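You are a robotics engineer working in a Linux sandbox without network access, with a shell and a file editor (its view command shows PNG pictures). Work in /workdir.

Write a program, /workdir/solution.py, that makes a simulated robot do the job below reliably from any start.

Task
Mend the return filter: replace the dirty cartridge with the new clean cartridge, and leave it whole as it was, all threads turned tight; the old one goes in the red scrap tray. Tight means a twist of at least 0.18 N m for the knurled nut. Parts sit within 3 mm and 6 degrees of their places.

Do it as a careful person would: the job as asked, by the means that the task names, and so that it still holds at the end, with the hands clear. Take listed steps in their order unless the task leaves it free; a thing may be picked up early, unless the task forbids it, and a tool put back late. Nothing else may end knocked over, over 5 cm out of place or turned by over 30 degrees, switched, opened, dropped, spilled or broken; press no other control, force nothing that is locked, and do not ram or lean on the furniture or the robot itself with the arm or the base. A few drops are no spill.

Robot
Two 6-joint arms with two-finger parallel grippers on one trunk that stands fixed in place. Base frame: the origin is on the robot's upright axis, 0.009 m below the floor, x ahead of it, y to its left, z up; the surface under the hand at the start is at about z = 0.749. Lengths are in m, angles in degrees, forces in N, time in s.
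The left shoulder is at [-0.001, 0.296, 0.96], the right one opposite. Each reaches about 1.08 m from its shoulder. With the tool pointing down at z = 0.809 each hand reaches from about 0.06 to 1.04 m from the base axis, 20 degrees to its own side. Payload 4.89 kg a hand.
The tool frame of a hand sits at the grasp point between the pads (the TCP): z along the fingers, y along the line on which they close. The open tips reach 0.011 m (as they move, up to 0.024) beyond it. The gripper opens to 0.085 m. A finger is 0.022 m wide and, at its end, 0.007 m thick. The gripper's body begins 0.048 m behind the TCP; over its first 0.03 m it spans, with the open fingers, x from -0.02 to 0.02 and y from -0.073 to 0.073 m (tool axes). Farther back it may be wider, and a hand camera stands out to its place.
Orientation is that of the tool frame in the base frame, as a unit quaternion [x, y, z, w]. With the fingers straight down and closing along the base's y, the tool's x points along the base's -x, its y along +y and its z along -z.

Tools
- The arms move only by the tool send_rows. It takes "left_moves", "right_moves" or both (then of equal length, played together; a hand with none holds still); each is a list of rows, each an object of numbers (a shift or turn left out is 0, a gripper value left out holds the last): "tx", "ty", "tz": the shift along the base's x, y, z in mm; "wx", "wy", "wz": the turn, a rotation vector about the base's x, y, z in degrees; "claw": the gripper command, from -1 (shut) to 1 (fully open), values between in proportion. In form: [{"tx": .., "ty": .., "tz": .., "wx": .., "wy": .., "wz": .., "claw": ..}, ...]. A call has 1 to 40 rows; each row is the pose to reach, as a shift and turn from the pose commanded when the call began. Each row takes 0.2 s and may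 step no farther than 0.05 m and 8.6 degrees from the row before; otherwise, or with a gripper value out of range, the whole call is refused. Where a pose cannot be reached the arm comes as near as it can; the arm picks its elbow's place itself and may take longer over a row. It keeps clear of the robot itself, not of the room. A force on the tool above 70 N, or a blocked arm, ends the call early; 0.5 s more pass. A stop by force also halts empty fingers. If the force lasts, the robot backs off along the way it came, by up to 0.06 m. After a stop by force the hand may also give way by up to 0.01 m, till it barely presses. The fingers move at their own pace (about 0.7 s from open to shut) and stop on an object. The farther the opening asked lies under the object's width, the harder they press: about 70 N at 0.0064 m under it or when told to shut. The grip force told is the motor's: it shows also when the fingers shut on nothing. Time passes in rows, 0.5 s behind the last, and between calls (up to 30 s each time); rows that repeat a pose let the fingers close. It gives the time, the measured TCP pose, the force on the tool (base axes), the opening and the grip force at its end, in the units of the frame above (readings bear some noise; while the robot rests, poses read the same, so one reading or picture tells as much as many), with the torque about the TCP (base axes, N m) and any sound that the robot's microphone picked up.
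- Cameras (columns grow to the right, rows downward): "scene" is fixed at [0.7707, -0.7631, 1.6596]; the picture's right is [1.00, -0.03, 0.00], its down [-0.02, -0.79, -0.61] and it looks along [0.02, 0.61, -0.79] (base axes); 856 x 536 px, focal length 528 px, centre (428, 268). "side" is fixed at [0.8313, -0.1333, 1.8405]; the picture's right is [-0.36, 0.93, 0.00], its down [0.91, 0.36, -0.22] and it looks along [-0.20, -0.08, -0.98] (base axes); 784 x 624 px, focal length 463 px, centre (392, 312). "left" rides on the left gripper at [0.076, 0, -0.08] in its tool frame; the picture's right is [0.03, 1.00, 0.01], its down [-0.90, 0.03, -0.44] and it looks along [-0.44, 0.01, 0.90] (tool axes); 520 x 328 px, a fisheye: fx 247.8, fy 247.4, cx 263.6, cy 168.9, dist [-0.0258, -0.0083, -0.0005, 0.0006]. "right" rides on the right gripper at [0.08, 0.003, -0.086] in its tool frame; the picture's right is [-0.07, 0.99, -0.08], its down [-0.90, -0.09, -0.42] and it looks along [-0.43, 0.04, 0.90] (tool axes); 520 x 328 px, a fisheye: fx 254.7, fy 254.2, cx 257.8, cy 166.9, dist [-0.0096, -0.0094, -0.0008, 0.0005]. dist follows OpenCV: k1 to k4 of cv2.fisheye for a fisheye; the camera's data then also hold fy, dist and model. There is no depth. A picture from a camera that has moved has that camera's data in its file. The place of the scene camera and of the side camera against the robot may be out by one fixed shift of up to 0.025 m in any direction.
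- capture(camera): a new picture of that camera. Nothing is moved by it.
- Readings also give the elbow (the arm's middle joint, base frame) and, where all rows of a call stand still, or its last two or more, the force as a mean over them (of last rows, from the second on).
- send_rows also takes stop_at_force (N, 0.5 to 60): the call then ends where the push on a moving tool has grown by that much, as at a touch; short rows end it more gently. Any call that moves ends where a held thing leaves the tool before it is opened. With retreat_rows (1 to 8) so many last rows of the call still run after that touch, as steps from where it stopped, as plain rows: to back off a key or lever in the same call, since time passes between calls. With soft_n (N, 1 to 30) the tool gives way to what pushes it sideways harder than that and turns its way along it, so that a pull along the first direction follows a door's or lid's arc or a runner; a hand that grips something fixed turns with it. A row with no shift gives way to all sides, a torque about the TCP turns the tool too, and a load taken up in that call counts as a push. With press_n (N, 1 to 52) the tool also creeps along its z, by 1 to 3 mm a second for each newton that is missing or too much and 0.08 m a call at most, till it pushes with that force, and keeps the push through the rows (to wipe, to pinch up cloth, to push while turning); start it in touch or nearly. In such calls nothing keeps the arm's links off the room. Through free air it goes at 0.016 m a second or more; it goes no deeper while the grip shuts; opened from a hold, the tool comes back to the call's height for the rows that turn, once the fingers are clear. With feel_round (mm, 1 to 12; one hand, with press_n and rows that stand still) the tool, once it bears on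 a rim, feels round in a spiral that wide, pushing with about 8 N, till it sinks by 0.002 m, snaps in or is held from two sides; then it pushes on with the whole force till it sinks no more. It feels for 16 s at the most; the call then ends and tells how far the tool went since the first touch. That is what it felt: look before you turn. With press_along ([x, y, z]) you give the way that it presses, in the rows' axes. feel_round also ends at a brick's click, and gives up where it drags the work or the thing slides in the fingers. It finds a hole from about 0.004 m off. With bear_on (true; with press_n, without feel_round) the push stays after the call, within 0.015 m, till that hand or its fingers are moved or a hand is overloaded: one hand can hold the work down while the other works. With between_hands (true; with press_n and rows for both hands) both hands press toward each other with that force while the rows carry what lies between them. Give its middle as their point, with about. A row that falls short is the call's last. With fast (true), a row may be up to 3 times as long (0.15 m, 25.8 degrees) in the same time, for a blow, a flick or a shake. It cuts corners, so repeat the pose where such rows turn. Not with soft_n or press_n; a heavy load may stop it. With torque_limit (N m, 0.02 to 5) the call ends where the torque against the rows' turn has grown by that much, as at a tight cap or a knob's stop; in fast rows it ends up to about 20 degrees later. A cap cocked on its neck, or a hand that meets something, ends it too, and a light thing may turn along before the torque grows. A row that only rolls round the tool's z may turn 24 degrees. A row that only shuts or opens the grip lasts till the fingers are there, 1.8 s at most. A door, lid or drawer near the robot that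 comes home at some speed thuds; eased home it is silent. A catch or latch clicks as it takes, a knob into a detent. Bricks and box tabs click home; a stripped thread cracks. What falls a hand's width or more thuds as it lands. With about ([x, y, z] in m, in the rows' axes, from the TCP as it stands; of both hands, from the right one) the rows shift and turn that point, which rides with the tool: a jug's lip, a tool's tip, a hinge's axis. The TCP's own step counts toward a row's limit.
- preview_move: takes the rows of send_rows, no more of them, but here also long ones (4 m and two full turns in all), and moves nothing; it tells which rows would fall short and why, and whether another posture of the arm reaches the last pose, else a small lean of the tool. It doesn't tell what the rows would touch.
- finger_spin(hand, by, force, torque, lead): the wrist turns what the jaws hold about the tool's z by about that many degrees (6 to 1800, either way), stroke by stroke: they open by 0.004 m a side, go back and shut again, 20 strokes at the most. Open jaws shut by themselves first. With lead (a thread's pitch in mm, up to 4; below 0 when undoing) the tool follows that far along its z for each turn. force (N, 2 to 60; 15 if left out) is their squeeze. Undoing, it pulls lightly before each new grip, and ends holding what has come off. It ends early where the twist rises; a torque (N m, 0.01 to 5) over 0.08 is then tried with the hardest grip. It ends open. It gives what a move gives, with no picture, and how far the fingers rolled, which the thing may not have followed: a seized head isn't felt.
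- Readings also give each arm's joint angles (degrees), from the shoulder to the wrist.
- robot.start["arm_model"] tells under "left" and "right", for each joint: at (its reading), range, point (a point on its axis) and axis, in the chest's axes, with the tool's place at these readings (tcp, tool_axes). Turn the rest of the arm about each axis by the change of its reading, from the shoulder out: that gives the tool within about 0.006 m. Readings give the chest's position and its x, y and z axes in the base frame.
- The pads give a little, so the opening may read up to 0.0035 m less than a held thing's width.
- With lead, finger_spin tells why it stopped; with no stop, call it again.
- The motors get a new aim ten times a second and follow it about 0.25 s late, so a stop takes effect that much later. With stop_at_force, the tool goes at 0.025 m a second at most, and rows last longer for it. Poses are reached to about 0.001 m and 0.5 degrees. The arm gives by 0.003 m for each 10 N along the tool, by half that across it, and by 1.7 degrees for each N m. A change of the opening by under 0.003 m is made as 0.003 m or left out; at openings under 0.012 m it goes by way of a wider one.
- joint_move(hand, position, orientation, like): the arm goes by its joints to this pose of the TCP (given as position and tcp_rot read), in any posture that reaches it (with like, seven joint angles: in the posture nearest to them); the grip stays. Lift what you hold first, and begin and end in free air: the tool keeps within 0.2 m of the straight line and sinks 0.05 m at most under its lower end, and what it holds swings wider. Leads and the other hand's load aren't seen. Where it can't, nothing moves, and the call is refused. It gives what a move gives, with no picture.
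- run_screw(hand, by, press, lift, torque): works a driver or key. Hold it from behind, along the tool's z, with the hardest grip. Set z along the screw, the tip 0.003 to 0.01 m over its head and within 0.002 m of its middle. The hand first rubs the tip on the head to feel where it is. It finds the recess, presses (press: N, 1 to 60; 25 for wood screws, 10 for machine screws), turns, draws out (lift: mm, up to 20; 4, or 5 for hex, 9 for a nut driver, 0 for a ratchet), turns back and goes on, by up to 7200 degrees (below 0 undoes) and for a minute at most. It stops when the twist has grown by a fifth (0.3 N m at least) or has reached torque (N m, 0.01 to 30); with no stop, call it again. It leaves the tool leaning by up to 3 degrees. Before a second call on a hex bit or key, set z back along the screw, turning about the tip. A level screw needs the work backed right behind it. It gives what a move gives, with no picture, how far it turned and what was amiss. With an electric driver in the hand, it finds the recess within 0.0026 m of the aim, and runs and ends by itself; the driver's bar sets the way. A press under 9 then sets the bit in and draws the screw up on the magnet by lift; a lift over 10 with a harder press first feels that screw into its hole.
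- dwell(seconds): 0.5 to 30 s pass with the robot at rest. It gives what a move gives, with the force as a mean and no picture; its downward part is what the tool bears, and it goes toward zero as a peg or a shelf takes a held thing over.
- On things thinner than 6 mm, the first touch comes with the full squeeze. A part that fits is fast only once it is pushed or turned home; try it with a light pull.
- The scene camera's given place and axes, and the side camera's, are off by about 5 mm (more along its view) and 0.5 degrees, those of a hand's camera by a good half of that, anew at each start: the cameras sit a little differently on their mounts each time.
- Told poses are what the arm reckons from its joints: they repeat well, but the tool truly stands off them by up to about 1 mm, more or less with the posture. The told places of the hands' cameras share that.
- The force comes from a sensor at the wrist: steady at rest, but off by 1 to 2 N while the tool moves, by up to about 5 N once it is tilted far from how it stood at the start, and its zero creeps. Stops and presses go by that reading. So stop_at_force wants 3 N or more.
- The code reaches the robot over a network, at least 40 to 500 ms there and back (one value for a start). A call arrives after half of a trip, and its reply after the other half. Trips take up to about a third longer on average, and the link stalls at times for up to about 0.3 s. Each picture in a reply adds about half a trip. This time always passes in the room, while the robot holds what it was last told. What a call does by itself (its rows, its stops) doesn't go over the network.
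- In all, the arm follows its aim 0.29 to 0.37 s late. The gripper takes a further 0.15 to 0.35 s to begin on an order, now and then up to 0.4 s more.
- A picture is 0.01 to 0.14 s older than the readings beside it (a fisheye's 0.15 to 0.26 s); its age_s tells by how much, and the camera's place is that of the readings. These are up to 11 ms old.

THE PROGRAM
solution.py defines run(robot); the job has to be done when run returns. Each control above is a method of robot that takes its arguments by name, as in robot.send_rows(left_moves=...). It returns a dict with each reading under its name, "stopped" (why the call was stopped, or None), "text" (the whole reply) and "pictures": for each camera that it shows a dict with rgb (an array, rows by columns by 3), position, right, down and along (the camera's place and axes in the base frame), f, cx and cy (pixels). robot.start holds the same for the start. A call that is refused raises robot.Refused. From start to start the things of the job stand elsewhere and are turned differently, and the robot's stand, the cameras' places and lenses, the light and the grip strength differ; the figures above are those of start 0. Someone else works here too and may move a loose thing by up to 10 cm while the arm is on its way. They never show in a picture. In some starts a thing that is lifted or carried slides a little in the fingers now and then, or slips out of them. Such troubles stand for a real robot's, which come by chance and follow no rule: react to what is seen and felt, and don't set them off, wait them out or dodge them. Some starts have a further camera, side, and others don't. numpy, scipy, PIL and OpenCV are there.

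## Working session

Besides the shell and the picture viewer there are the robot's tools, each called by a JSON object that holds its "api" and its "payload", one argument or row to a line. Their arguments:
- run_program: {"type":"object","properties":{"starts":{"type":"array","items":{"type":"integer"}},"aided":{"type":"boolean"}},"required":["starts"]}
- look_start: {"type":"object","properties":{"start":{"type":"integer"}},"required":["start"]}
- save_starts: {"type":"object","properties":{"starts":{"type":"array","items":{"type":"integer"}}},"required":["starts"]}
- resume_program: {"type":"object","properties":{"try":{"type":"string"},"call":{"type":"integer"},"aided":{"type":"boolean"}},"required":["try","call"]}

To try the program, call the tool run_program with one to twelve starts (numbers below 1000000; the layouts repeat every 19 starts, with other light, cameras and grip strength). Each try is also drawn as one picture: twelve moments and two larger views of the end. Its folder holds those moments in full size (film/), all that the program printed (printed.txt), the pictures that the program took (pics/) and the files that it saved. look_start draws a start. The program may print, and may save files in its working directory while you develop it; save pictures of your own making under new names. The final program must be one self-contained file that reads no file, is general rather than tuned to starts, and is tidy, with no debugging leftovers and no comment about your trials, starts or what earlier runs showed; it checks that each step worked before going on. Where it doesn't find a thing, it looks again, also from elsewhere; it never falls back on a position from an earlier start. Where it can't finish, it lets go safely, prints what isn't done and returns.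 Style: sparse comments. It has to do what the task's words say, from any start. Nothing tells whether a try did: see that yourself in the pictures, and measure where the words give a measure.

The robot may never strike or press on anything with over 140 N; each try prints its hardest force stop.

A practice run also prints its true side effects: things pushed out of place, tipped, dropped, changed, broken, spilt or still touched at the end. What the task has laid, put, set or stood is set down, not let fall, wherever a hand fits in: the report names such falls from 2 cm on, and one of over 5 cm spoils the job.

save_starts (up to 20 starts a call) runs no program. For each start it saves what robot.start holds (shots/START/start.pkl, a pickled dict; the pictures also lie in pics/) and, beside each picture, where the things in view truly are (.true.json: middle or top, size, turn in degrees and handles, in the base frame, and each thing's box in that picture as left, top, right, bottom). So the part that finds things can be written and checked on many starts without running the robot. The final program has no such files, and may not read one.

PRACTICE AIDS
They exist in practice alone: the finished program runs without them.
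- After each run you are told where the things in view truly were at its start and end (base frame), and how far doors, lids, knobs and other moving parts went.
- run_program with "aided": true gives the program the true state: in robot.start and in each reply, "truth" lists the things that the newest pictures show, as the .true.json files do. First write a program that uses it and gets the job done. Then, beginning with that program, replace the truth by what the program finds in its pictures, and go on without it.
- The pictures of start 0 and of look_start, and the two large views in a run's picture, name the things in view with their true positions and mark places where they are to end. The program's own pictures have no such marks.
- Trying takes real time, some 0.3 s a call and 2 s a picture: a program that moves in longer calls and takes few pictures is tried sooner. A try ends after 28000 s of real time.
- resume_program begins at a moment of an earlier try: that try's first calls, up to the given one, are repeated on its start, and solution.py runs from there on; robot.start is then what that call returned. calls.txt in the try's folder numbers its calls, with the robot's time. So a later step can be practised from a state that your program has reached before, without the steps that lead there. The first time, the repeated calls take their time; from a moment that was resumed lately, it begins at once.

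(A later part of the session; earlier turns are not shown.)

{"api": "run_program", "payload": {
  "starts": [13,15,16,17,23,30,29,26],
  "aided": true
}}

```text
start 13: the program ran to its end; ended at 1356 s after 403 calls; force stops 0; side effects: none; picture: runs/016_start13/film.png
truly, at the start (base frame, m): clean cartridge middle [0.917, -0.321, 0.773], turned -49.0 degrees; filter cover middle [0.749, -0.202, 0.828], turned -50.0 degrees; knurled nut middle [0.709, -0.156, 0.815], turned 139.0 degrees; knurled nut middle [0.789, -0.249, 0.813], turned -49.0 degrees; red scrap tray top [0.992, -0.455, 0.745], turned -49.0 degrees; filter bowl middle [0.749, -0.202, 0.777], turned -49.0 degrees
truly, at the end (base frame, m): clean cartridge middle [0.749, -0.202, 0.79], turned 30.0 degrees; filter cover middle [0.75, -0.202, 0.828], turned 131.0 degrees; knurled nut middle [0.709, -0.156, 0.813], turned 137.0 degrees; knurled nut middle [0.79, -0.248, 0.813], turned 73.0 degrees; dirty cartridge middle [0.995, -0.454, 0.777], turned -168.0 degrees; red scrap tray top [0.992, -0.455, 0.745], turned -49.0 degrees; filter bowl middle [0.749, -0.202, 0.777], turned -49.0 degrees; return filter board middle [0.922, -0.265, 0.736], turned -49.0 degrees; red scrap tray middle [0.992, -0.455, 0.756], turned -49.0 degrees; leaflet middle [1.131, -0.066, 0.865], turned -51.0 degrees
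Trying again: the near nut slipped out of the fingers.
Trying again: the cover slipped out of the fingers.
Trying again: the bypass valve slipped out of the fingers.
Trying again: the dirty cartridge slipped out of the fingers.
Trying again: the clean cartridge slipped out of the fingers.
Trying again: the near nut is not where it should be.
Trying again: the near nut slipped out of the fingers.
cpu 37.463212898

start 15: the program ran to its end; ended at 1469 s after 427 calls; force stops 0; side effects: none; picture: runs/016_start15/film.png
truly, at the start (base frame, m): clean cartridge middle [0.937, -0.238, 0.783], turned -42.0 degrees; filter cover middle [0.756, -0.14, 0.84], turned -42.0 degrees; knurled nut middle [0.71, -0.097, 0.825], turned 174.0 degrees; knurled nut middle [0.803, -0.182, 0.826], turned 139.0 degrees; red scrap tray top [1.028, -0.361, 0.754], turned -42.0 degrees; soap dispenser middle [0.63, -0.368, 0.824], turned 19.0 degrees; filter bowl middle [0.756, -0.14, 0.787], turned -42.0 degrees
truly, at the end (base frame, m): clean cartridge middle [0.756, -0.139, 0.8], turned 24.0 degrees; filter cover middle [0.756, -0.139, 0.839], turned -42.0 degrees; knurled nut middle [0.71, -0.097, 0.824], turned 16.0 degrees; knurled nut middle [0.803, -0.181, 0.824], turned 123.0 degrees; dirty cartridge middle [1.029, -0.36, 0.787], turned 152.0 degrees; red scrap tray top [1.028, -0.361, 0.754], turned -42.0 degrees; filter bowl middle [0.756, -0.139, 0.787], turned -42.0 degrees; return filter board middle [0.935, -0.181, 0.746], turned -42.0 degrees; soap dispenser middle [0.63, -0.368, 0.824], turned 19.0 degrees; red scrap tray middle [1.028, -0.361, 0.765], turned -42.0 degrees; leaflet middle [1.121, 0.044, 0.875], turned -42.0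 degrees
Trying again: the near nut slipped out of the fingers.
Trying again: the bypass valve slipped out of the fingers.
Trying again: the dirty cartridge slipped out of the fingers.
Trying again: the clean cartridge slipped out of the fingers.
Trying again: the bypass valve slipped out of the fingers.
Trying again: the near nut is not where it should be.
Trying again: the near nut slipped out of the fingers.
Trying again: the near nut is not where it should be.
cpu 32.016002082

start 16: the program ran to its end; ended at 1807 s after 484 calls; force stops 0; side effects: none; picture: runs/016_start16/film.png
truly, at the start (base frame, m): clean cartridge middle [0.906, -0.269, 0.777], turned -45.0 degrees; filter cover middle [0.729, -0.163, 0.833], turned -44.0 degrees; knurled nut middle [0.685, -0.119, 0.82], turned -26.0 degrees; knurled nut middle [0.773, -0.207, 0.82], turned -115.0 degrees; red scrap tray top [0.991, -0.397, 0.747], turned -45.0 degrees; motor oil bottle middle [0.627, -0.399, 0.849], turned 95.0 degrees; motor oil bottle middle [0.868, -0.63, 0.849], turned -122.0 degrees; filter bowl middle [0.729, -0.163, 0.781], turned -45.0 degrees; soap dispenser middle [0.737, 0.326, 0.818], turned 18.0 degrees
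truly, at the end (base frame, m): clean cartridge middle [0.729, -0.163, 0.794], turned 15.0 degrees; filter cover middle [0.729, -0.163, 0.833], turned -45.0 degrees; knurled nut middle [0.685, -0.119, 0.818], turned 107.0 degrees; knurled nut middle [0.773, -0.207, 0.818], turned -132.0 degrees; dirty cartridge middle [0.952, -0.393, 0.78], turned 106.0 degrees; red scrap tray top [0.991, -0.397, 0.747], turned -45.0 degrees; filter bowl middle [0.729, -0.163, 0.781], turned -45.0 degrees; motor oil bottle middle [0.627, -0.399, 0.849], turned 95.0 degrees; return filter board middle [0.906, -0.213, 0.739], turned -45.0 degrees; red scrap tray middle [0.991, -0.397, 0.758], turned -45.0 degrees; leaflet middle [1.097, 0.002, 0.868], turned -46.0 degrees
Trying again: the bypass valve slipped out of the fingers.
Trying again: the bypass valve slipped out of the fingers.
Trying again: the cover slipped out of the fingers.
Trying again: the cover did not come between the fingers.
Trying again: the near nut is not where it should be.
Trying again: the near nut slipped out of the fingers.
cpu 61.797188201

start 17: the program ran to its end; ended at 993 s after 301 calls; force stops 0; side effects: none; picture: runs/016_start17/film.png
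truly, at the start (base frame, m): clean cartridge middle [0.934, -0.278, 0.779], turned -45.0 degrees; filter cover middle [0.758, -0.172, 0.838], turned -45.0 degrees; knurled nut middle [0.712, -0.126, 0.822], turned -45.0 degrees; knurled nut middle [0.804, -0.218, 0.824], turned 19.0 degrees; red scrap tray top [1.019, -0.406, 0.749], turned -45.0 degrees
truly, at the end (base frame, m): clean cartridge middle [0.758, -0.173, 0.797], turned 15.0 degrees; bypass valve middle [0.809, -0.161, 0.77], turned -34.0 degrees; filter cover middle [0.623, -0.024, 0.777], turned -138.0 degrees; knurled nut middle [0.787, -0.021, 0.753], turned 166.0 degrees; knurled nut middle [0.847, -0.082, 0.753], turned -141.0 degrees; dirty cartridge middle [0.981, -0.4, 0.783], turned 168.0 degrees; red scrap tray top [1.019, -0.406, 0.749], turned -45.0 degrees; filter bowl middle [0.758, -0.172, 0.784], turned -45.0 degrees; return filter board middle [0.934, -0.222, 0.741], turned -45.0 degrees; leaflet middle [1.114, -0.012, 0.87], turned -45.0 degrees; red scrap tray middle [1.019, -0.406, 0.76], turned -45.0 degrees
Trying again: the dirty cartridge slipped out of the fingers.
Trying again: the dirty cartridge is not where it should be.
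Trying again: the bypass valve slipped out of the fingers.
Stopped: the bypass valve lies where the hand cannot take it. Not done: fit the bypass valve, fit the cover, screw on the near nut, screw on the far nut.
cpu 38.443855106

start 23: the program ran to its end; ended at 1934 s after 574 calls; force stops 0; side effects: none; picture: runs/016_start23/film.png
truly, at the start (base frame, m): clean cartridge middle [0.898, 0.125, 0.776], turned 4.0 degrees; filter cover middle [0.702, 0.063, 0.835], turned 4.0 degrees; knurled nut middle [0.637, 0.058, 0.819], turned 4.0 degrees; knurled nut middle [0.766, 0.067, 0.821], turned -142.0 degrees; red scrap tray top [1.049, 0.105, 0.746], turned 4.0 degrees; motor oil bottle middle [0.819, -0.177, 0.847], turned -98.0 degrees; filter bowl middle [0.702, 0.062, 0.781], turned 4.0 degrees
truly, at the end (base frame, m): clean cartridge middle [0.701, 0.063, 0.794], turned -5.0 degrees; filter cover middle [0.702, 0.062, 0.835], turned 4.0 degrees; knurled nut middle [0.637, 0.058, 0.819], turned 169.0 degrees; knurled nut middle [0.766, 0.067, 0.819], turned 78.0 degrees; dirty cartridge middle [1.051, 0.105, 0.781], turned 0.0 degrees; red scrap tray top [1.049, 0.105, 0.746], turned 4.0 degrees; filter bowl middle [0.701, 0.063, 0.781], turned 4.0 degrees; motor oil bottle middle [0.819, -0.177, 0.847], turned -98.0 degrees; return filter board middle [0.855, 0.163, 0.738], turned 4.0 degrees; red scrap tray middle [1.049, 0.105, 0.757], turned 4.0 degrees; leaflet middle [0.861, 0.446, 0.867], turned 4.0 degrees
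Trying again: the near nut slipped out of the fingers.
Trying again: the far nut slipped out of the fingers.
Trying again: the cover slipped out of the fingers.
Trying again: the bypass valve slipped out of the fingers.
Trying again: the clean cartridge slipped out of the fingers.
Trying again: the clean cartridge is not where it should be.
Trying again: the bypass valve slipped out of the fingers.
Trying again: the near nut is not where it should be.
Trying again: the near nut slipped out of the fingers.
Trying again: the far nut is not where it should be.
cpu 79.884184167

start 30: the program ran to its end; ended at 1994 s after 624 calls; force stops 0; side effects: none; picture: runs/016_start30/film.png
truly, at the start (base frame, m): clean cartridge middle [0.914, -0.148, 0.783], turned 3.0 degrees; filter cover middle [0.717, -0.209, 0.842], turned 3.0 degrees; knurled nut middle [0.652, -0.212, 0.828], turned -138.0 degrees; knurled nut middle [0.782, -0.205, 0.826], turned 3.0 degrees; red scrap tray top [1.066, -0.169, 0.753], turned 3.0 degrees; spray can middle [0.467, -0.453, 0.84], turned -113.0 degrees; filter bowl middle [0.717, -0.209, 0.788], turned 3.0 degrees
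truly, at the end (base frame, m): clean cartridge middle [0.717, -0.208, 0.801], turned 8.0 degrees; filter cover middle [0.718, -0.208, 0.842], turned -177.0 degrees; knurled nut middle [0.652, -0.212, 0.826], turned -153.0 degrees; knurled nut middle [0.782, -0.205, 0.826], turned 34.0 degrees; dirty cartridge middle [1.033, -0.171, 0.788], turned 120.0 degrees; red scrap tray top [1.066, -0.169, 0.753], turned 3.0 degrees; filter bowl middle [0.717, -0.209, 0.788], turned 3.0 degrees; return filter board middle [0.872, -0.11, 0.745], turned 3.0 degrees; red scrap tray middle [1.066, -0.169, 0.765], turned 3.0 degrees; leaflet middle [0.775, 0.167, 0.874], turned 5.0 degrees
Trying again: the dirty cartridge slipped out of the fingers.
Trying again: the clean cartridge slipped out of the fingers.
Trying again: the bypass valve slipped out of the fingers.
Trying again: the cover slipped out of the fingers.
Trying again: the far nut is not where it should be.
Trying again: the far nut slipped out of the fingers.
Trying again: the far nut could not be reached round.
Trying again: something is in the way of the far nut.
cpu 53.784596781

start 29: the program ran to its end; ended at 2065 s after 612 calls; force stops 0; side effects: degreaser tipped; degreaser was pushed out of place; picture: runs/016_start29/film.png
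truly, at the start (base frame, m): clean cartridge middle [0.948, -0.299, 0.784], turned -42.0 degrees; filter cover middle [0.766, -0.201, 0.839], turned -42.0 degrees; knurled nut middle [0.721, -0.16, 0.825], turned 167.0 degrees; knurled nut middle [0.812, -0.243, 0.824], turned -42.0 degrees; red scrap tray top [1.039, -0.422, 0.755], turned -42.0 degrees; degreaser spray bottle middle [0.758, -0.525, 0.878], turned -33.0 degrees; gear pump middle [0.76, 0.328, 0.805], turned -64.0 degrees; spray can middle [0.948, -0.695, 0.842], turned -82.0 degrees; filter bowl middle [0.766, -0.201, 0.788], turned -42.0 degrees
truly, at the end (base frame, m): clean cartridge middle [0.766, -0.202, 0.8], turned 53.0 degrees; filter cover middle [0.766, -0.202, 0.839], turned -42.0 degrees; knurled nut middle [0.72, -0.16, 0.824], turned 157.0 degrees; knurled nut middle [0.811, -0.243, 0.824], turned 76.0 degrees; dirty cartridge middle [1.015, -0.399, 0.788], turned -102.0 degrees; red scrap tray top [1.039, -0.422, 0.755], turned -42.0 degrees; filter bowl middle [0.766, -0.202, 0.788], turned -42.0 degrees; degreaser spray bottle middle [0.825, -0.384, 0.77], turned -26.0 degrees; return filter board middle [0.945, -0.242, 0.747], turned -42.0 degrees; red scrap tray middle [1.039, -0.422, 0.767], turned -42.0 degrees; leaflet middle [1.161, -0.063, 0.876], turned -41.0 degrees
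Trying again: the near nut slipped out of the fingers.
Trying again: the cover slipped out of the fingers.
Trying again: the dirty cartridge slipped out of the fingers.
Trying again: the clean cartridge slipped out of the fingers.
Trying again: the bypass valve slipped out of the fingers.
Trying again: the cover slipped out of the fingers.
Trying again: the near nut slipped out of the fingers.
cpu 65.753505135

start 26: the program ran to its end; ended at 1491 s after 375 calls; force stops 0; side effects: none; picture: runs/016_start26/film.png
truly, at the start (base frame, m): clean cartridge middle [0.955, -0.242, 0.776], turned -40.0 degrees; filter cover middle [0.769, -0.153, 0.832], turned -39.0 degrees; knurled nut middle [0.721, -0.114, 0.817], turned -39.0 degrees; knurled nut middle [0.817, -0.193, 0.817], turned 112.0 degrees; red scrap tray top [1.051, -0.361, 0.746], turned -40.0 degrees; spray can middle [0.605, -0.293, 0.834], turned 97.0 degrees; degreaser spray bottle middle [0.713, 0.365, 0.87], turned -103.0 degrees; filter bowl middle [0.769, -0.153, 0.78], turned -40.0 degrees
truly, at the end (base frame, m): clean cartridge middle [0.768, -0.153, 0.793], turned 169.0 degrees; filter cover middle [0.769, -0.153, 0.832], turned -39.0 degrees; knurled nut middle [0.721, -0.113, 0.817], turned -155.0 degrees; knurled nut middle [0.817, -0.193, 0.817], turned -80.0 degrees; dirty cartridge middle [1.051, -0.359, 0.779], turned 178.0 degrees; red scrap tray top [1.051, -0.361, 0.746], turned -40.0 degrees; filter bowl middle [0.769, -0.153, 0.78], turned -40.0 degrees; spray can middle [0.605, -0.293, 0.834], turned 97.0 degrees; return filter board middle [0.949, -0.186, 0.739], turned -40.0 degrees; red scrap tray middle [1.051, -0.361, 0.757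], turned -40.0 degrees; leaflet middle [1.112, 0.046, 0.867], turned -42.0 degrees
Trying again: the dirty cartridge slipped out of the fingers.
Trying again: the clean cartridge slipped out of the fingers.
Trying again: the cover slipped out of the fingers.
Trying again: the far nut slipped out of the fingers.
cpu 25.486937396
```

```bash
cd /workdir; ls; ls runs | tail -20; wc -l src/*.py
```

```text
__pycache__
bak
dev
pics
runs
shots
solution.py
src
start0
014_start1
014_start11
014_start4
014_start5
015_start12
015_start13
015_start15
015_start16
015_start17
015_start18
015_start8
015_start9
016_start13
016_start15
016_start16
016_start17
016_start23
016_start26
016_start29
016_start30
  209 src/10_camera.py
  123 src/20_shapes.py
   82 src/30_fit.py
  101 src/35_find.py
  200 src/40_arm.py
   54 src/45_bench.py
  260 src/50_scene.py
   83 src/55_survey.py
  374 src/60_hand.py
  179 src/70_job.py
 1665 total
```

```bash
cd /workdir; cat src/10_camera.py src/20_shapes.py src/30_fit.py
```

```text
"""Changes the return filter's cartridge, guided by one hand's camera and by touch."""
from contextlib import suppress
from functools import lru_cache, partial
from itertools import islice, product

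import cv2
import numpy as np
from scipy.optimize import least_squares
from scipy.spatial.transform import Rotation

X, Y, Z = np.eye(3)
MM = 0.001


class Failed(Exception):
    """A step cannot be finished."""


class Setback(Exception):
    """A step went wrong in a way that another attempt may mend."""


def turn(axis, degrees):
    return cv2.Rodrigues(np.asarray(axis) * np.radians(degrees))[0]


def rotvec(matrix):
    return Rotation.from_matrix(matrix).as_rotvec(degrees=True)


def heading(degrees):
    return np.array([np.cos(np.radians(degrees)), np.sin(np.radians(degrees)), 0.0])


def bearing(vector):
    return float(np.degrees(np.arctan2(vector[1], vector[0])))


def wrap(angle, period=360.0):
    return (angle + period / 2) % period - period / 2


def norm(vector):
    return np.linalg.norm(vector, axis=-1)


def at_height(point, z):
    return np.array([point[0], point[1], z])


def cheapest_first(options):
    return sorted((option for option in options if option[0] < np.inf), key=lambda option: option[0])


class Pose:
    def __init__(self, p, R=None):
        self.p = np.array(p, float)
        self.R = np.eye(3) if R is None else R

    def __call__(self, points):
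        return np.asarray(points) @ self.R.T + self.p

    def __mul__(self, other):
        return Pose(self(other.p), self.R @ other.R)

    def inverse(self):
        return Pose(-self.p @ self.R, self.R.T)

    def shifted(self, by):
        return Pose(self.p + by, self.R)

    def backed(self, by):
        return self.shifted(-by * self.R[:, 2])

    def turned(self, degrees):
        return Pose(self.p, self.R @ turn(Z, degrees))

    @property
    def yaw(self):
        return bearing(self.R[:, 0])

    @property
    def tilt(self):
        return float(np.degrees(np.arccos(np.clip(self.R[2, 2], -1, 1))))


def white_balance(picture):
    """Channel gains that make the picture's prevailing colour, that of bench and floor, grey."""
    rgb = cv2.blur(np.asarray(picture["rgb"], np.float32), (4, 4))[::4, ::4].reshape(-1, 3)
    rgb = rgb[(rgb.min(1) > 30) & (rgb.max(1) < 250)]
    tint = np.log(rgb / rgb[:, 1:2])
    grey = np.median(tint, 0)
    for _ in range(3):
        grey = np.average(tint, 0, rgb.min(1) ** 2 * np.exp(-(norm(tint - grey) / 0.13) ** 2))
    return np.exp(-grey)


class View:
    """A picture with its camera; `mount` corrects a hand camera's place in the tool frame."""

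    def __init__(self, picture, gains=None, tool=None, mount=np.zeros(6), screens=()):
        self.picture, self.tool, self.screens = picture, tool, list(screens)
        self.rgb = (picture["rgb"] * (white_balance(picture) if gains is None else gains)).astype(np.float32)
        self.focal = np.array([picture["f"], picture.get("fy", picture["f"])])
        self.centre = np.array([picture["cx"], picture["cy"]])
        self.dist = picture["dist"] if picture.get("model") == "fisheye" else None
        self.smooth = cv2.GaussianBlur(self.rgb, (0, 0), 1.0)
        self.tone = cv2.GaussianBlur(np.sqrt(self.rgb + 8) * 20, (0, 0), 0.7)
        self.remount(mount)

    def remount(self, mount):
        T = self.tool.R if self.tool else np.eye(3)
        axes = np.array([self.picture[k] for k in ("right", "down", "along")]).T
        self.eye = np.array(self.picture["position"]) + T @ mount[:3]
        self.axes = Rotation.from_rotvec(T @ mount[3:]).as_matrix() @ axes

    def bend(self, angle):
        if self.dist is None:
            return np.tan(np.minimum(angle, 1.5))
        k, a = self.dist, np.minimum(angle, 1.5) ** 2
        return angle * (1 + a * (k[0] + a * (k[1] + a * (k[2] + a * k[3]))))

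    def project(self, points):
        c = (np.asarray(points) - self.eye) @ self.axes
        r = np.hypot(c[..., 0], c[..., 1]) + 1e-12
        return self.centre + self.focal * c[..., :2] * (self.bend(np.arctan2(r, c[..., 2])) / r)[..., None]

    def rays(self, pixels):
        d = (np.asarray(pixels, float) - self.centre) / self.focal
        r = norm(d)[..., None] + 1e-12
        angles = np.linspace(0, 1.45, 1500)
        a = np.interp(r, self.bend(angles), angles)
        return np.concatenate([d / r * np.sin(a), np.cos(a)], -1) @ self.axes.T

    def on_plane(self, pixels, z):
        ray = self.rays(pixels)
        return self.eye + ray * (z - self.eye[2]) / np.minimum(ray[..., 2:], -1e-3)

    def inside(self, pixels, margin=3):
        h, w = self.rgb.shape[:2]
        u, v = pixels[..., 0], pixels[..., 1]
        ok = (u >= margin) & (v >= margin) & (u < w - 1 - margin) & (v < h - 1 - margin)
        return ok if self.dist is None else ok & (norm(pixels - self.centre) < 0.47 * w - margin)

    def sample(self, image, pixels):
        q = np.asarray(pixels, np.float32)
        flat = q.ndim == 2
        q = q[None] if flat else q
        got = cv2.remap(image, q[..., 0], q[..., 1], cv2.INTER_LINEAR, borderMode=cv2.BORDER_REPLICATE)
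        return got[0] if flat else got

    def sees(self, points, others=()):
        ok = self.inside(self.project(points))
        for shape, pose in self.screens + list(others):
            ok &= ~shape.hides(pose, points, self.eye)
        return ok

    def uncovered(self, others=(), margin=2):
        """The pixels that show neither the hand nor any of the other things."""
        covered = np.zeros(self.rgb.shape[:2], np.uint8)
        for shapes, grow in ((self.screens, 8), (others, margin)):
            for shape, pose in shapes:
                covered |= shape.silhouette(pose, self)
            covered = cv2.dilate(covered, np.ones((2 * grow + 1,) * 2))
        return (covered == 0) & self.inside(np.indices(covered.shape[::-1]).T, 8)

    def laid_out(self, mask, grid):
        return self.sample(mask.astype(np.float32), self.project(grid)) > 0.5


def plane_grid(centre, half, step):
    offsets = np.arange(-half, half + step / 2, step)
    return centre + offsets[None, :, None] * X + offsets[:, None, None] * Y


def is_green(rgb):
    r, g, b = np.moveaxis(rgb, -1, 0)
    return (g > 1.07 * r + 2) & (g * g > 1.2 * r * b) & (g > b) & (b > 0.6 * g)


def is_orange(rgb):
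    r, g, b = np.moveaxis(rgb, -1, 0)
    return (r > 1.35 * g) & (r > 1.6 * b) & (r > 35)


def is_brass(rgb):
    r, g, b = np.moveaxis(rgb, -1, 0)
    return (g > 1.5 * b + 5) & (r > 0.95 * g) & (r < 1.5 * g)


def is_cream(rgb):
    r, g, b = np.moveaxis(rgb, -1, 0)
    return (r > 1.1 * b) & (g > 1.07 * b) & (r > 0.96 * g) & (r < 1.3 * g)


def blobs(mask, least):
    count, labels, stats, centres = cv2.connectedComponentsWithStats(mask.astype(np.uint8))
    order = sorted(range(1, count), key=lambda k: -stats[k, cv2.CC_STAT_AREA])
    return [(labels == k, centres[k]) for k in order if stats[k, cv2.CC_STAT_AREA] >= least]


def filled(blob):
    outline = cv2.convexHull(cv2.findNonZero(blob.astype(np.uint8)))
    return cv2.fillConvexPoly(np.zeros(blob.shape, np.uint8), outline, 1) > 0


def opened(mask, radius):
    disc = cv2.getStructuringElement(cv2.MORPH_ELLIPSE, (2 * radius + 1,) * 2)
    return cv2.morphologyEx(mask.astype(np.uint8), cv2.MORPH_OPEN, disc) > 0


def ring(radius, corners=24, x=0.0, y=0.0):
    a = np.arange(corners) * 2 * np.pi / corners
    return np.c_[x + radius * np.cos(a), y + radius * np.sin(a)]


def box(half_x, half_y, x=0.0, y=0.0):
    return np.array([[half_x, half_y], [-half_x, half_y], [-half_x, -half_y], [half_x, -half_y]]) + [x, y]


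def hull(*outlines):
    points = np.concatenate(outlines).astype(np.float32)
    return cv2.convexHull(points)[:, 0].astype(float)


class Shape:
    """Upright convex prisms (outline, foot, top) and flat marks (outline, height), given in mm."""

    def __init__(self, prisms, marks=(), size=1.0, spacing=1.5):
        k = size * MM
        self.spacing = spacing * k
        self.prisms = [(o * k, z0 * k, z1 * k) for o, z0, z1 in prisms]
        self.height = max(z1 for _, _, z1 in self.prisms)
        self.middle = Z * self.height / 2
        self.corners = [np.r_[np.c_[o, np.full(len(o), z0)], np.c_[o, np.full(len(o), z1)]]
                        for o, z0, z1 in self.prisms]
        self.radius = max(norm(o).max() for o, _, _ in self.prisms)
        self.planes = []
        for o, z0, z1 in self.prisms:
            side = np.roll(o, -1, 0) - o
            n = np.c_[side[:, 1], -side[:, 0], np.zeros(len(o))] / norm(side)[:, None]
            self.planes.append((np.r_[n, [Z, -Z]], np.r_[(n[:, :2] * o).sum(1), z1, -z0]))
        loops = [(o, z) for o, z0, z1 in self.prisms for z in (z0, z1)] + [(o * k, z * k) for o, z in marks]
        self.rims = [np.concatenate(part) for part in zip(*(self.trace(o, z, self.spacing) for o, z in loops))]
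        self.skin = np.concatenate([self.trace(o, z, 7 * MM)[0] for o, z0, z1 in self.prisms
                                    for z in np.linspace(z0, z1, 2 + int((z1 - z0) / 0.02))])

    @staticmethod
    def trace(outline, z, spacing):
        side = np.roll(outline, -1, 0) - outline
        ends = np.cumsum(norm(side))
        count = max(int(ends[-1] / spacing), 12)
        along = (np.arange(count) + 0.5) * ends[-1] / count
        i = np.searchsorted(ends, along)
        tangent = side[i] / norm(side[i])[:, None]
        points = outline[i] + side[i] - tangent * (ends[i] - along)[:, None]
        return np.c_[points, np.full(count, z)], np.c_[tangent, np.zeros(count)]

    def rested(self, R, spots):
        """Where the origin lies when the shape, turned by R, rests with its middle over the spots."""
        return spots - at_height(R @ self.middle, (np.concatenate(self.corners) @ R[2]).min())

    def hides(self, pose, points, eye):
        back = pose.inverse()
        start = back(points)
        ray = back(eye) - start
        hidden = np.zeros(start.shape[:-1], bool)
        for normals, offsets in self.planes:
            gap = offsets - 0.15 * MM - start @ normals.T
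            rate = ray @ normals.T + 1e-12
            enter = np.where(rate < 0, gap / rate, 0).max(-1)
            leave = np.where(rate > 0, gap / rate, 1).min(-1)
            hidden |= enter < leave
        return hidden

    def distance(self, pose, points):
        local = pose.inverse()(points)
        return np.min([(local @ normals.T - offsets).max(-1) for normals, offsets in self.planes], 0)

    def edges(self, pose, view, others=()):
        """Points and tangents, in the shape's frame, of the edges that the view can show."""
        eye = pose.inverse()(view.eye)
        points, tangents = [self.rims[0]], [self.rims[1]]
        for (o, z0, z1), (normals, offsets) in zip(self.prisms, self.planes):
            faces = (normals @ eye > offsets)[:-2]
            shown = faces != np.roll(faces, 1) if len(o) > 8 else faces | np.roll(faces, 1)
            heights = np.arange(z0 + self.spacing / 2, z1, self.spacing)
            for corner in o[shown]:
                points.append(np.c_[np.tile(corner, (len(heights), 1)), heights])
                tangents.append(np.tile(Z, (len(heights), 1)))
        points, tangents = np.concatenate(points), np.concatenate(tangents)
        sight = (points - eye) / norm(points - eye)[:, None]
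        ok = view.sees(pose(points), [(self, pose)] + list(others)) & (norm(np.cross(sight, tangents)) > 0.25)
        return points[ok], tangents[ok]

    def silhouette(self, pose, view):
        mask = np.zeros(view.rgb.shape[:2], np.uint8)
        for corners in self.corners:
            outline = cv2.convexHull(np.round(view.project(pose(corners)) * 8).astype(np.int32))
            cv2.fillConvexPoly(mask, outline, 1, shift=3)
        return mask > 0


def gap(one, other):
    """The distance between two solids, each a shape with its pose; negative where they overlap."""
    return min(a[0].distance(a[1], b[1](b[0].skin)).min() for a, b in ((one, other), (other, one)))


# The parts' drawings in mm; their true size is measured as one common factor.
BOLT_X, BOLT_Y, BOLT_TOP = 67.6, 43.1, 12.7
STUD_X, STUD_TOP, PITCH = 64.9, 77.3, 1.25
PLATE_TOP, FLANGE_TOP, COVER_FLANGE, DOME_TOP = 10.6, 60.6, 7.6, 49.5
BOWL_FLOOR, CARTRIDGE_TOP, VALVE_STUB = 17.7, 68.1, 9.8
FLANGE = hull(ring(31.4, 36), ring(13.7, 24, 64.5), ring(13.7, 24, -64.5))
BOLTS = np.array([[i * BOLT_X, j * BOLT_Y, BOLT_TOP] for i in (-1, 1) for j in (-1, 1)]) * MM
DRAWINGS = {
    "housing": ([(box(78.5, 54), 0, PLATE_TOP), (ring(28), PLATE_TOP, 51.2), (box(10, 42), 20, 40),
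                 (FLANGE, 51.2, FLANGE_TOP)]
                + [(ring(3.2, 12, x), FLANGE_TOP, STUD_TOP) for x in (-STUD_X, STUD_X)], [], 3.0),
    "cover": ([(FLANGE, 0, COVER_FLANGE), (ring(27.7, 36), COVER_FLANGE, 46.2), (ring(13.5, 6), 48.4, 63.4)],
              [(ring(4.3, 24, x), COVER_FLANGE) for x in (-STUD_X, STUD_X)], 2.0),
    "cartridge": ([(ring(21.2, 36), 0, 4.8), (ring(20.6, 36), 4.8, 63.3), (ring(21.2, 36), 63.3, CARTRIDGE_TOP)],
                  [(ring(8.9), CARTRIDGE_TOP), (ring(8.9), 0)], 1.5),
    "valve": ([(ring(7.4), 0, VALVE_STUB), (ring(14.7), VALVE_STUB, 12.5), (ring(13.3, 6), 12.5, 25.5)],
              [(ring(6), 25.5)], 1.0),
    "nut": ([(ring(7.2), 0, 5.4), (ring(12.5), 5.4, 16.7)], [(ring(3.8), 16.7), (ring(3.8), 0)], 0.8),
}


def make_shape(kind, size):
    prisms, marks, spacing = DRAWINGS[kind]
    return Shape(prisms, marks, size, spacing)


def edge_offsets(view, points, tangents, reach):
    """For each model edge point: its pixel, its normal, and the offset and strength of the nearest real edge."""
    pixels = view.project(points)
    along = view.project(points + tangents * 0.2 * MM) - pixels
    normals = along[:, ::-1] * [1, -1] / (norm(along)[:, None] + 1e-12)
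    steps = np.arange(-reach - 1, reach + 1.01, 0.5)
    profile = view.sample(view.tone, pixels[:, None] + normals[:, None] * steps[:, None])
    slope = norm(profile[:, 2:] - profile[:, :-2])
    before, here, after, steps = slope[:, :-2], slope[:, 1:-1], slope[:, 2:], steps[2:-2]
    merit = np.sqrt(here) * ((here >= before) & (here > after)) * np.exp(-0.7 * (steps / reach) ** 2)
    pick = np.arange(len(points)), merit.argmax(1)
    a, b, c = before[pick], here[pick], after[pick]
    offsets = steps[pick[1]] + np.clip(0.25 * (a - c) / np.minimum(a - 2 * b + c, -1e-6), -0.25, 0.25)
    return pixels, normals, offsets, b * (merit[pick] > 0)


def fit_edges(shape, pose, views, slide=(X, Y), spin=(), others=(), reaches=(5, 3, 2, 1.5)):
    """Moves the shape along and about the given axes onto the pictures' edges; gives it with its support."""
    def moved(start, x):
        shift = sum((d * v * MM for d, v in zip(slide, x)), np.zeros(3))
        R = turn(sum((d * v for d, v in zip(spin, x[len(slide):])), np.zeros(3)), 1.0)
        middle = start(shape.middle)
        return Pose(middle + shift + R @ (start.p - middle), R @ start.R)

    count, support = len(slide) + len(spin), 0.0
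    for reach in reaches:
        rows, whole = [], 0
        for view in views:
            points, tangents = shape.edges(pose, view)
            shown = view.sees(pose(points), others)
            points, tangents, whole = points[shown], tangents[shown], whole + len(shown)
            if len(points) < 20:
                continue
            pixels, normals, offsets, strength = edge_offsets(view, pose(points), tangents @ pose.R.T, reach)
            rates = [((view.project(moved(pose, e * 0.1)(points)) - pixels) * normals).sum(1) * 10
                     for e in np.eye(count)]
            rows.append(np.column_stack(rates + [offsets, strength]))
        if not rows:
            return pose, 0.0
        rows = np.concatenate(rows)
        J, offsets, trust = rows[:, :-2], rows[:, -2], np.clip((rows[:, -1] - 5) / 10, 0, 1)
        x = np.zeros(count)
        for width in (reach, reach / 2, reach / 3):
            w = trust / (1 + ((offsets - J @ x) / width) ** 2)
            x = np.linalg.solve(J.T @ (J * w[:, None]) + 0.3 * np.eye(count), J.T @ (w * offsets))
        pose = moved(pose, x)
        support = float(trust @ np.exp(-0.5 * ((offsets - J @ x) / 0.9) ** 2) / max(len(rows), 0.4 * whole))
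    return pose, support


def best_fit(shape, starts, views, **options):
    return max((fit_edges(shape, start, views, **options) for start in starts), key=lambda fit: fit[1])


def edge_maps(view, known, slack):
    """For eight directions, how near each pixel is to an edge that the known solids do not explain."""
    gx, gy = (cv2.Sobel(view.tone, -1, *order) / 8 for order in ((1, 0), (0, 1)))
    doubled = np.arctan2(2 * (gx * gy).sum(2), (gx * gx - gy * gy).sum(2))
    strength = np.clip((np.hypot(norm(gx), norm(gy)) - 4) / 10, 0, 1) * view.uncovered()
    for shape, pose in known:
        for pixel in view.project(pose(shape.edges(pose, view, known)[0])):
            cv2.circle(strength, np.round(pixel).astype(int).tolist(), 2, 0, -1)
    maps = [strength * np.maximum(-np.cos(doubled - k * np.pi / 4), 0) for k in range(8)]
    return np.array([cv2.GaussianBlur(cv2.dilate(m, np.ones((slack, slack))), (0, 0), slack / 2) for m in maps])


def sweep(shape, R, footholds, views, maps):
    """Sets the shape, turned by R, on each foothold; gives the pose that meets most edges, with its score."""
    origins = shape.rested(R, footholds)
    pose, scores = Pose(np.median(origins, 0), R), np.zeros(len(origins))
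    for view, chart in zip(views, maps):
        points, tangents = shape.edges(pose, view)
        every = slice(0, None, 1 + len(points) // 70)
        pixels = view.project(pose(points[every]))
        along = view.project(pose((points + tangents * MM)[every])) - pixels
        bins = np.round(np.arctan2(along[:, 1], along[:, 0]) * 8 / np.pi).astype(int) % 8
        shifts = view.project(origins + R @ shape.middle) - view.project(pose(shape.middle))
        u, v = ((shifts[:, None, i] + pixels[:, i] + 0.5).astype(int).clip(0, chart.shape[2 - i] - 1) for i in (0, 1))
        scores += chart[bins, v, u].sum(1) / max(len(bins), 20)
    return Pose(origins[scores.argmax()], R), scores.max()
```

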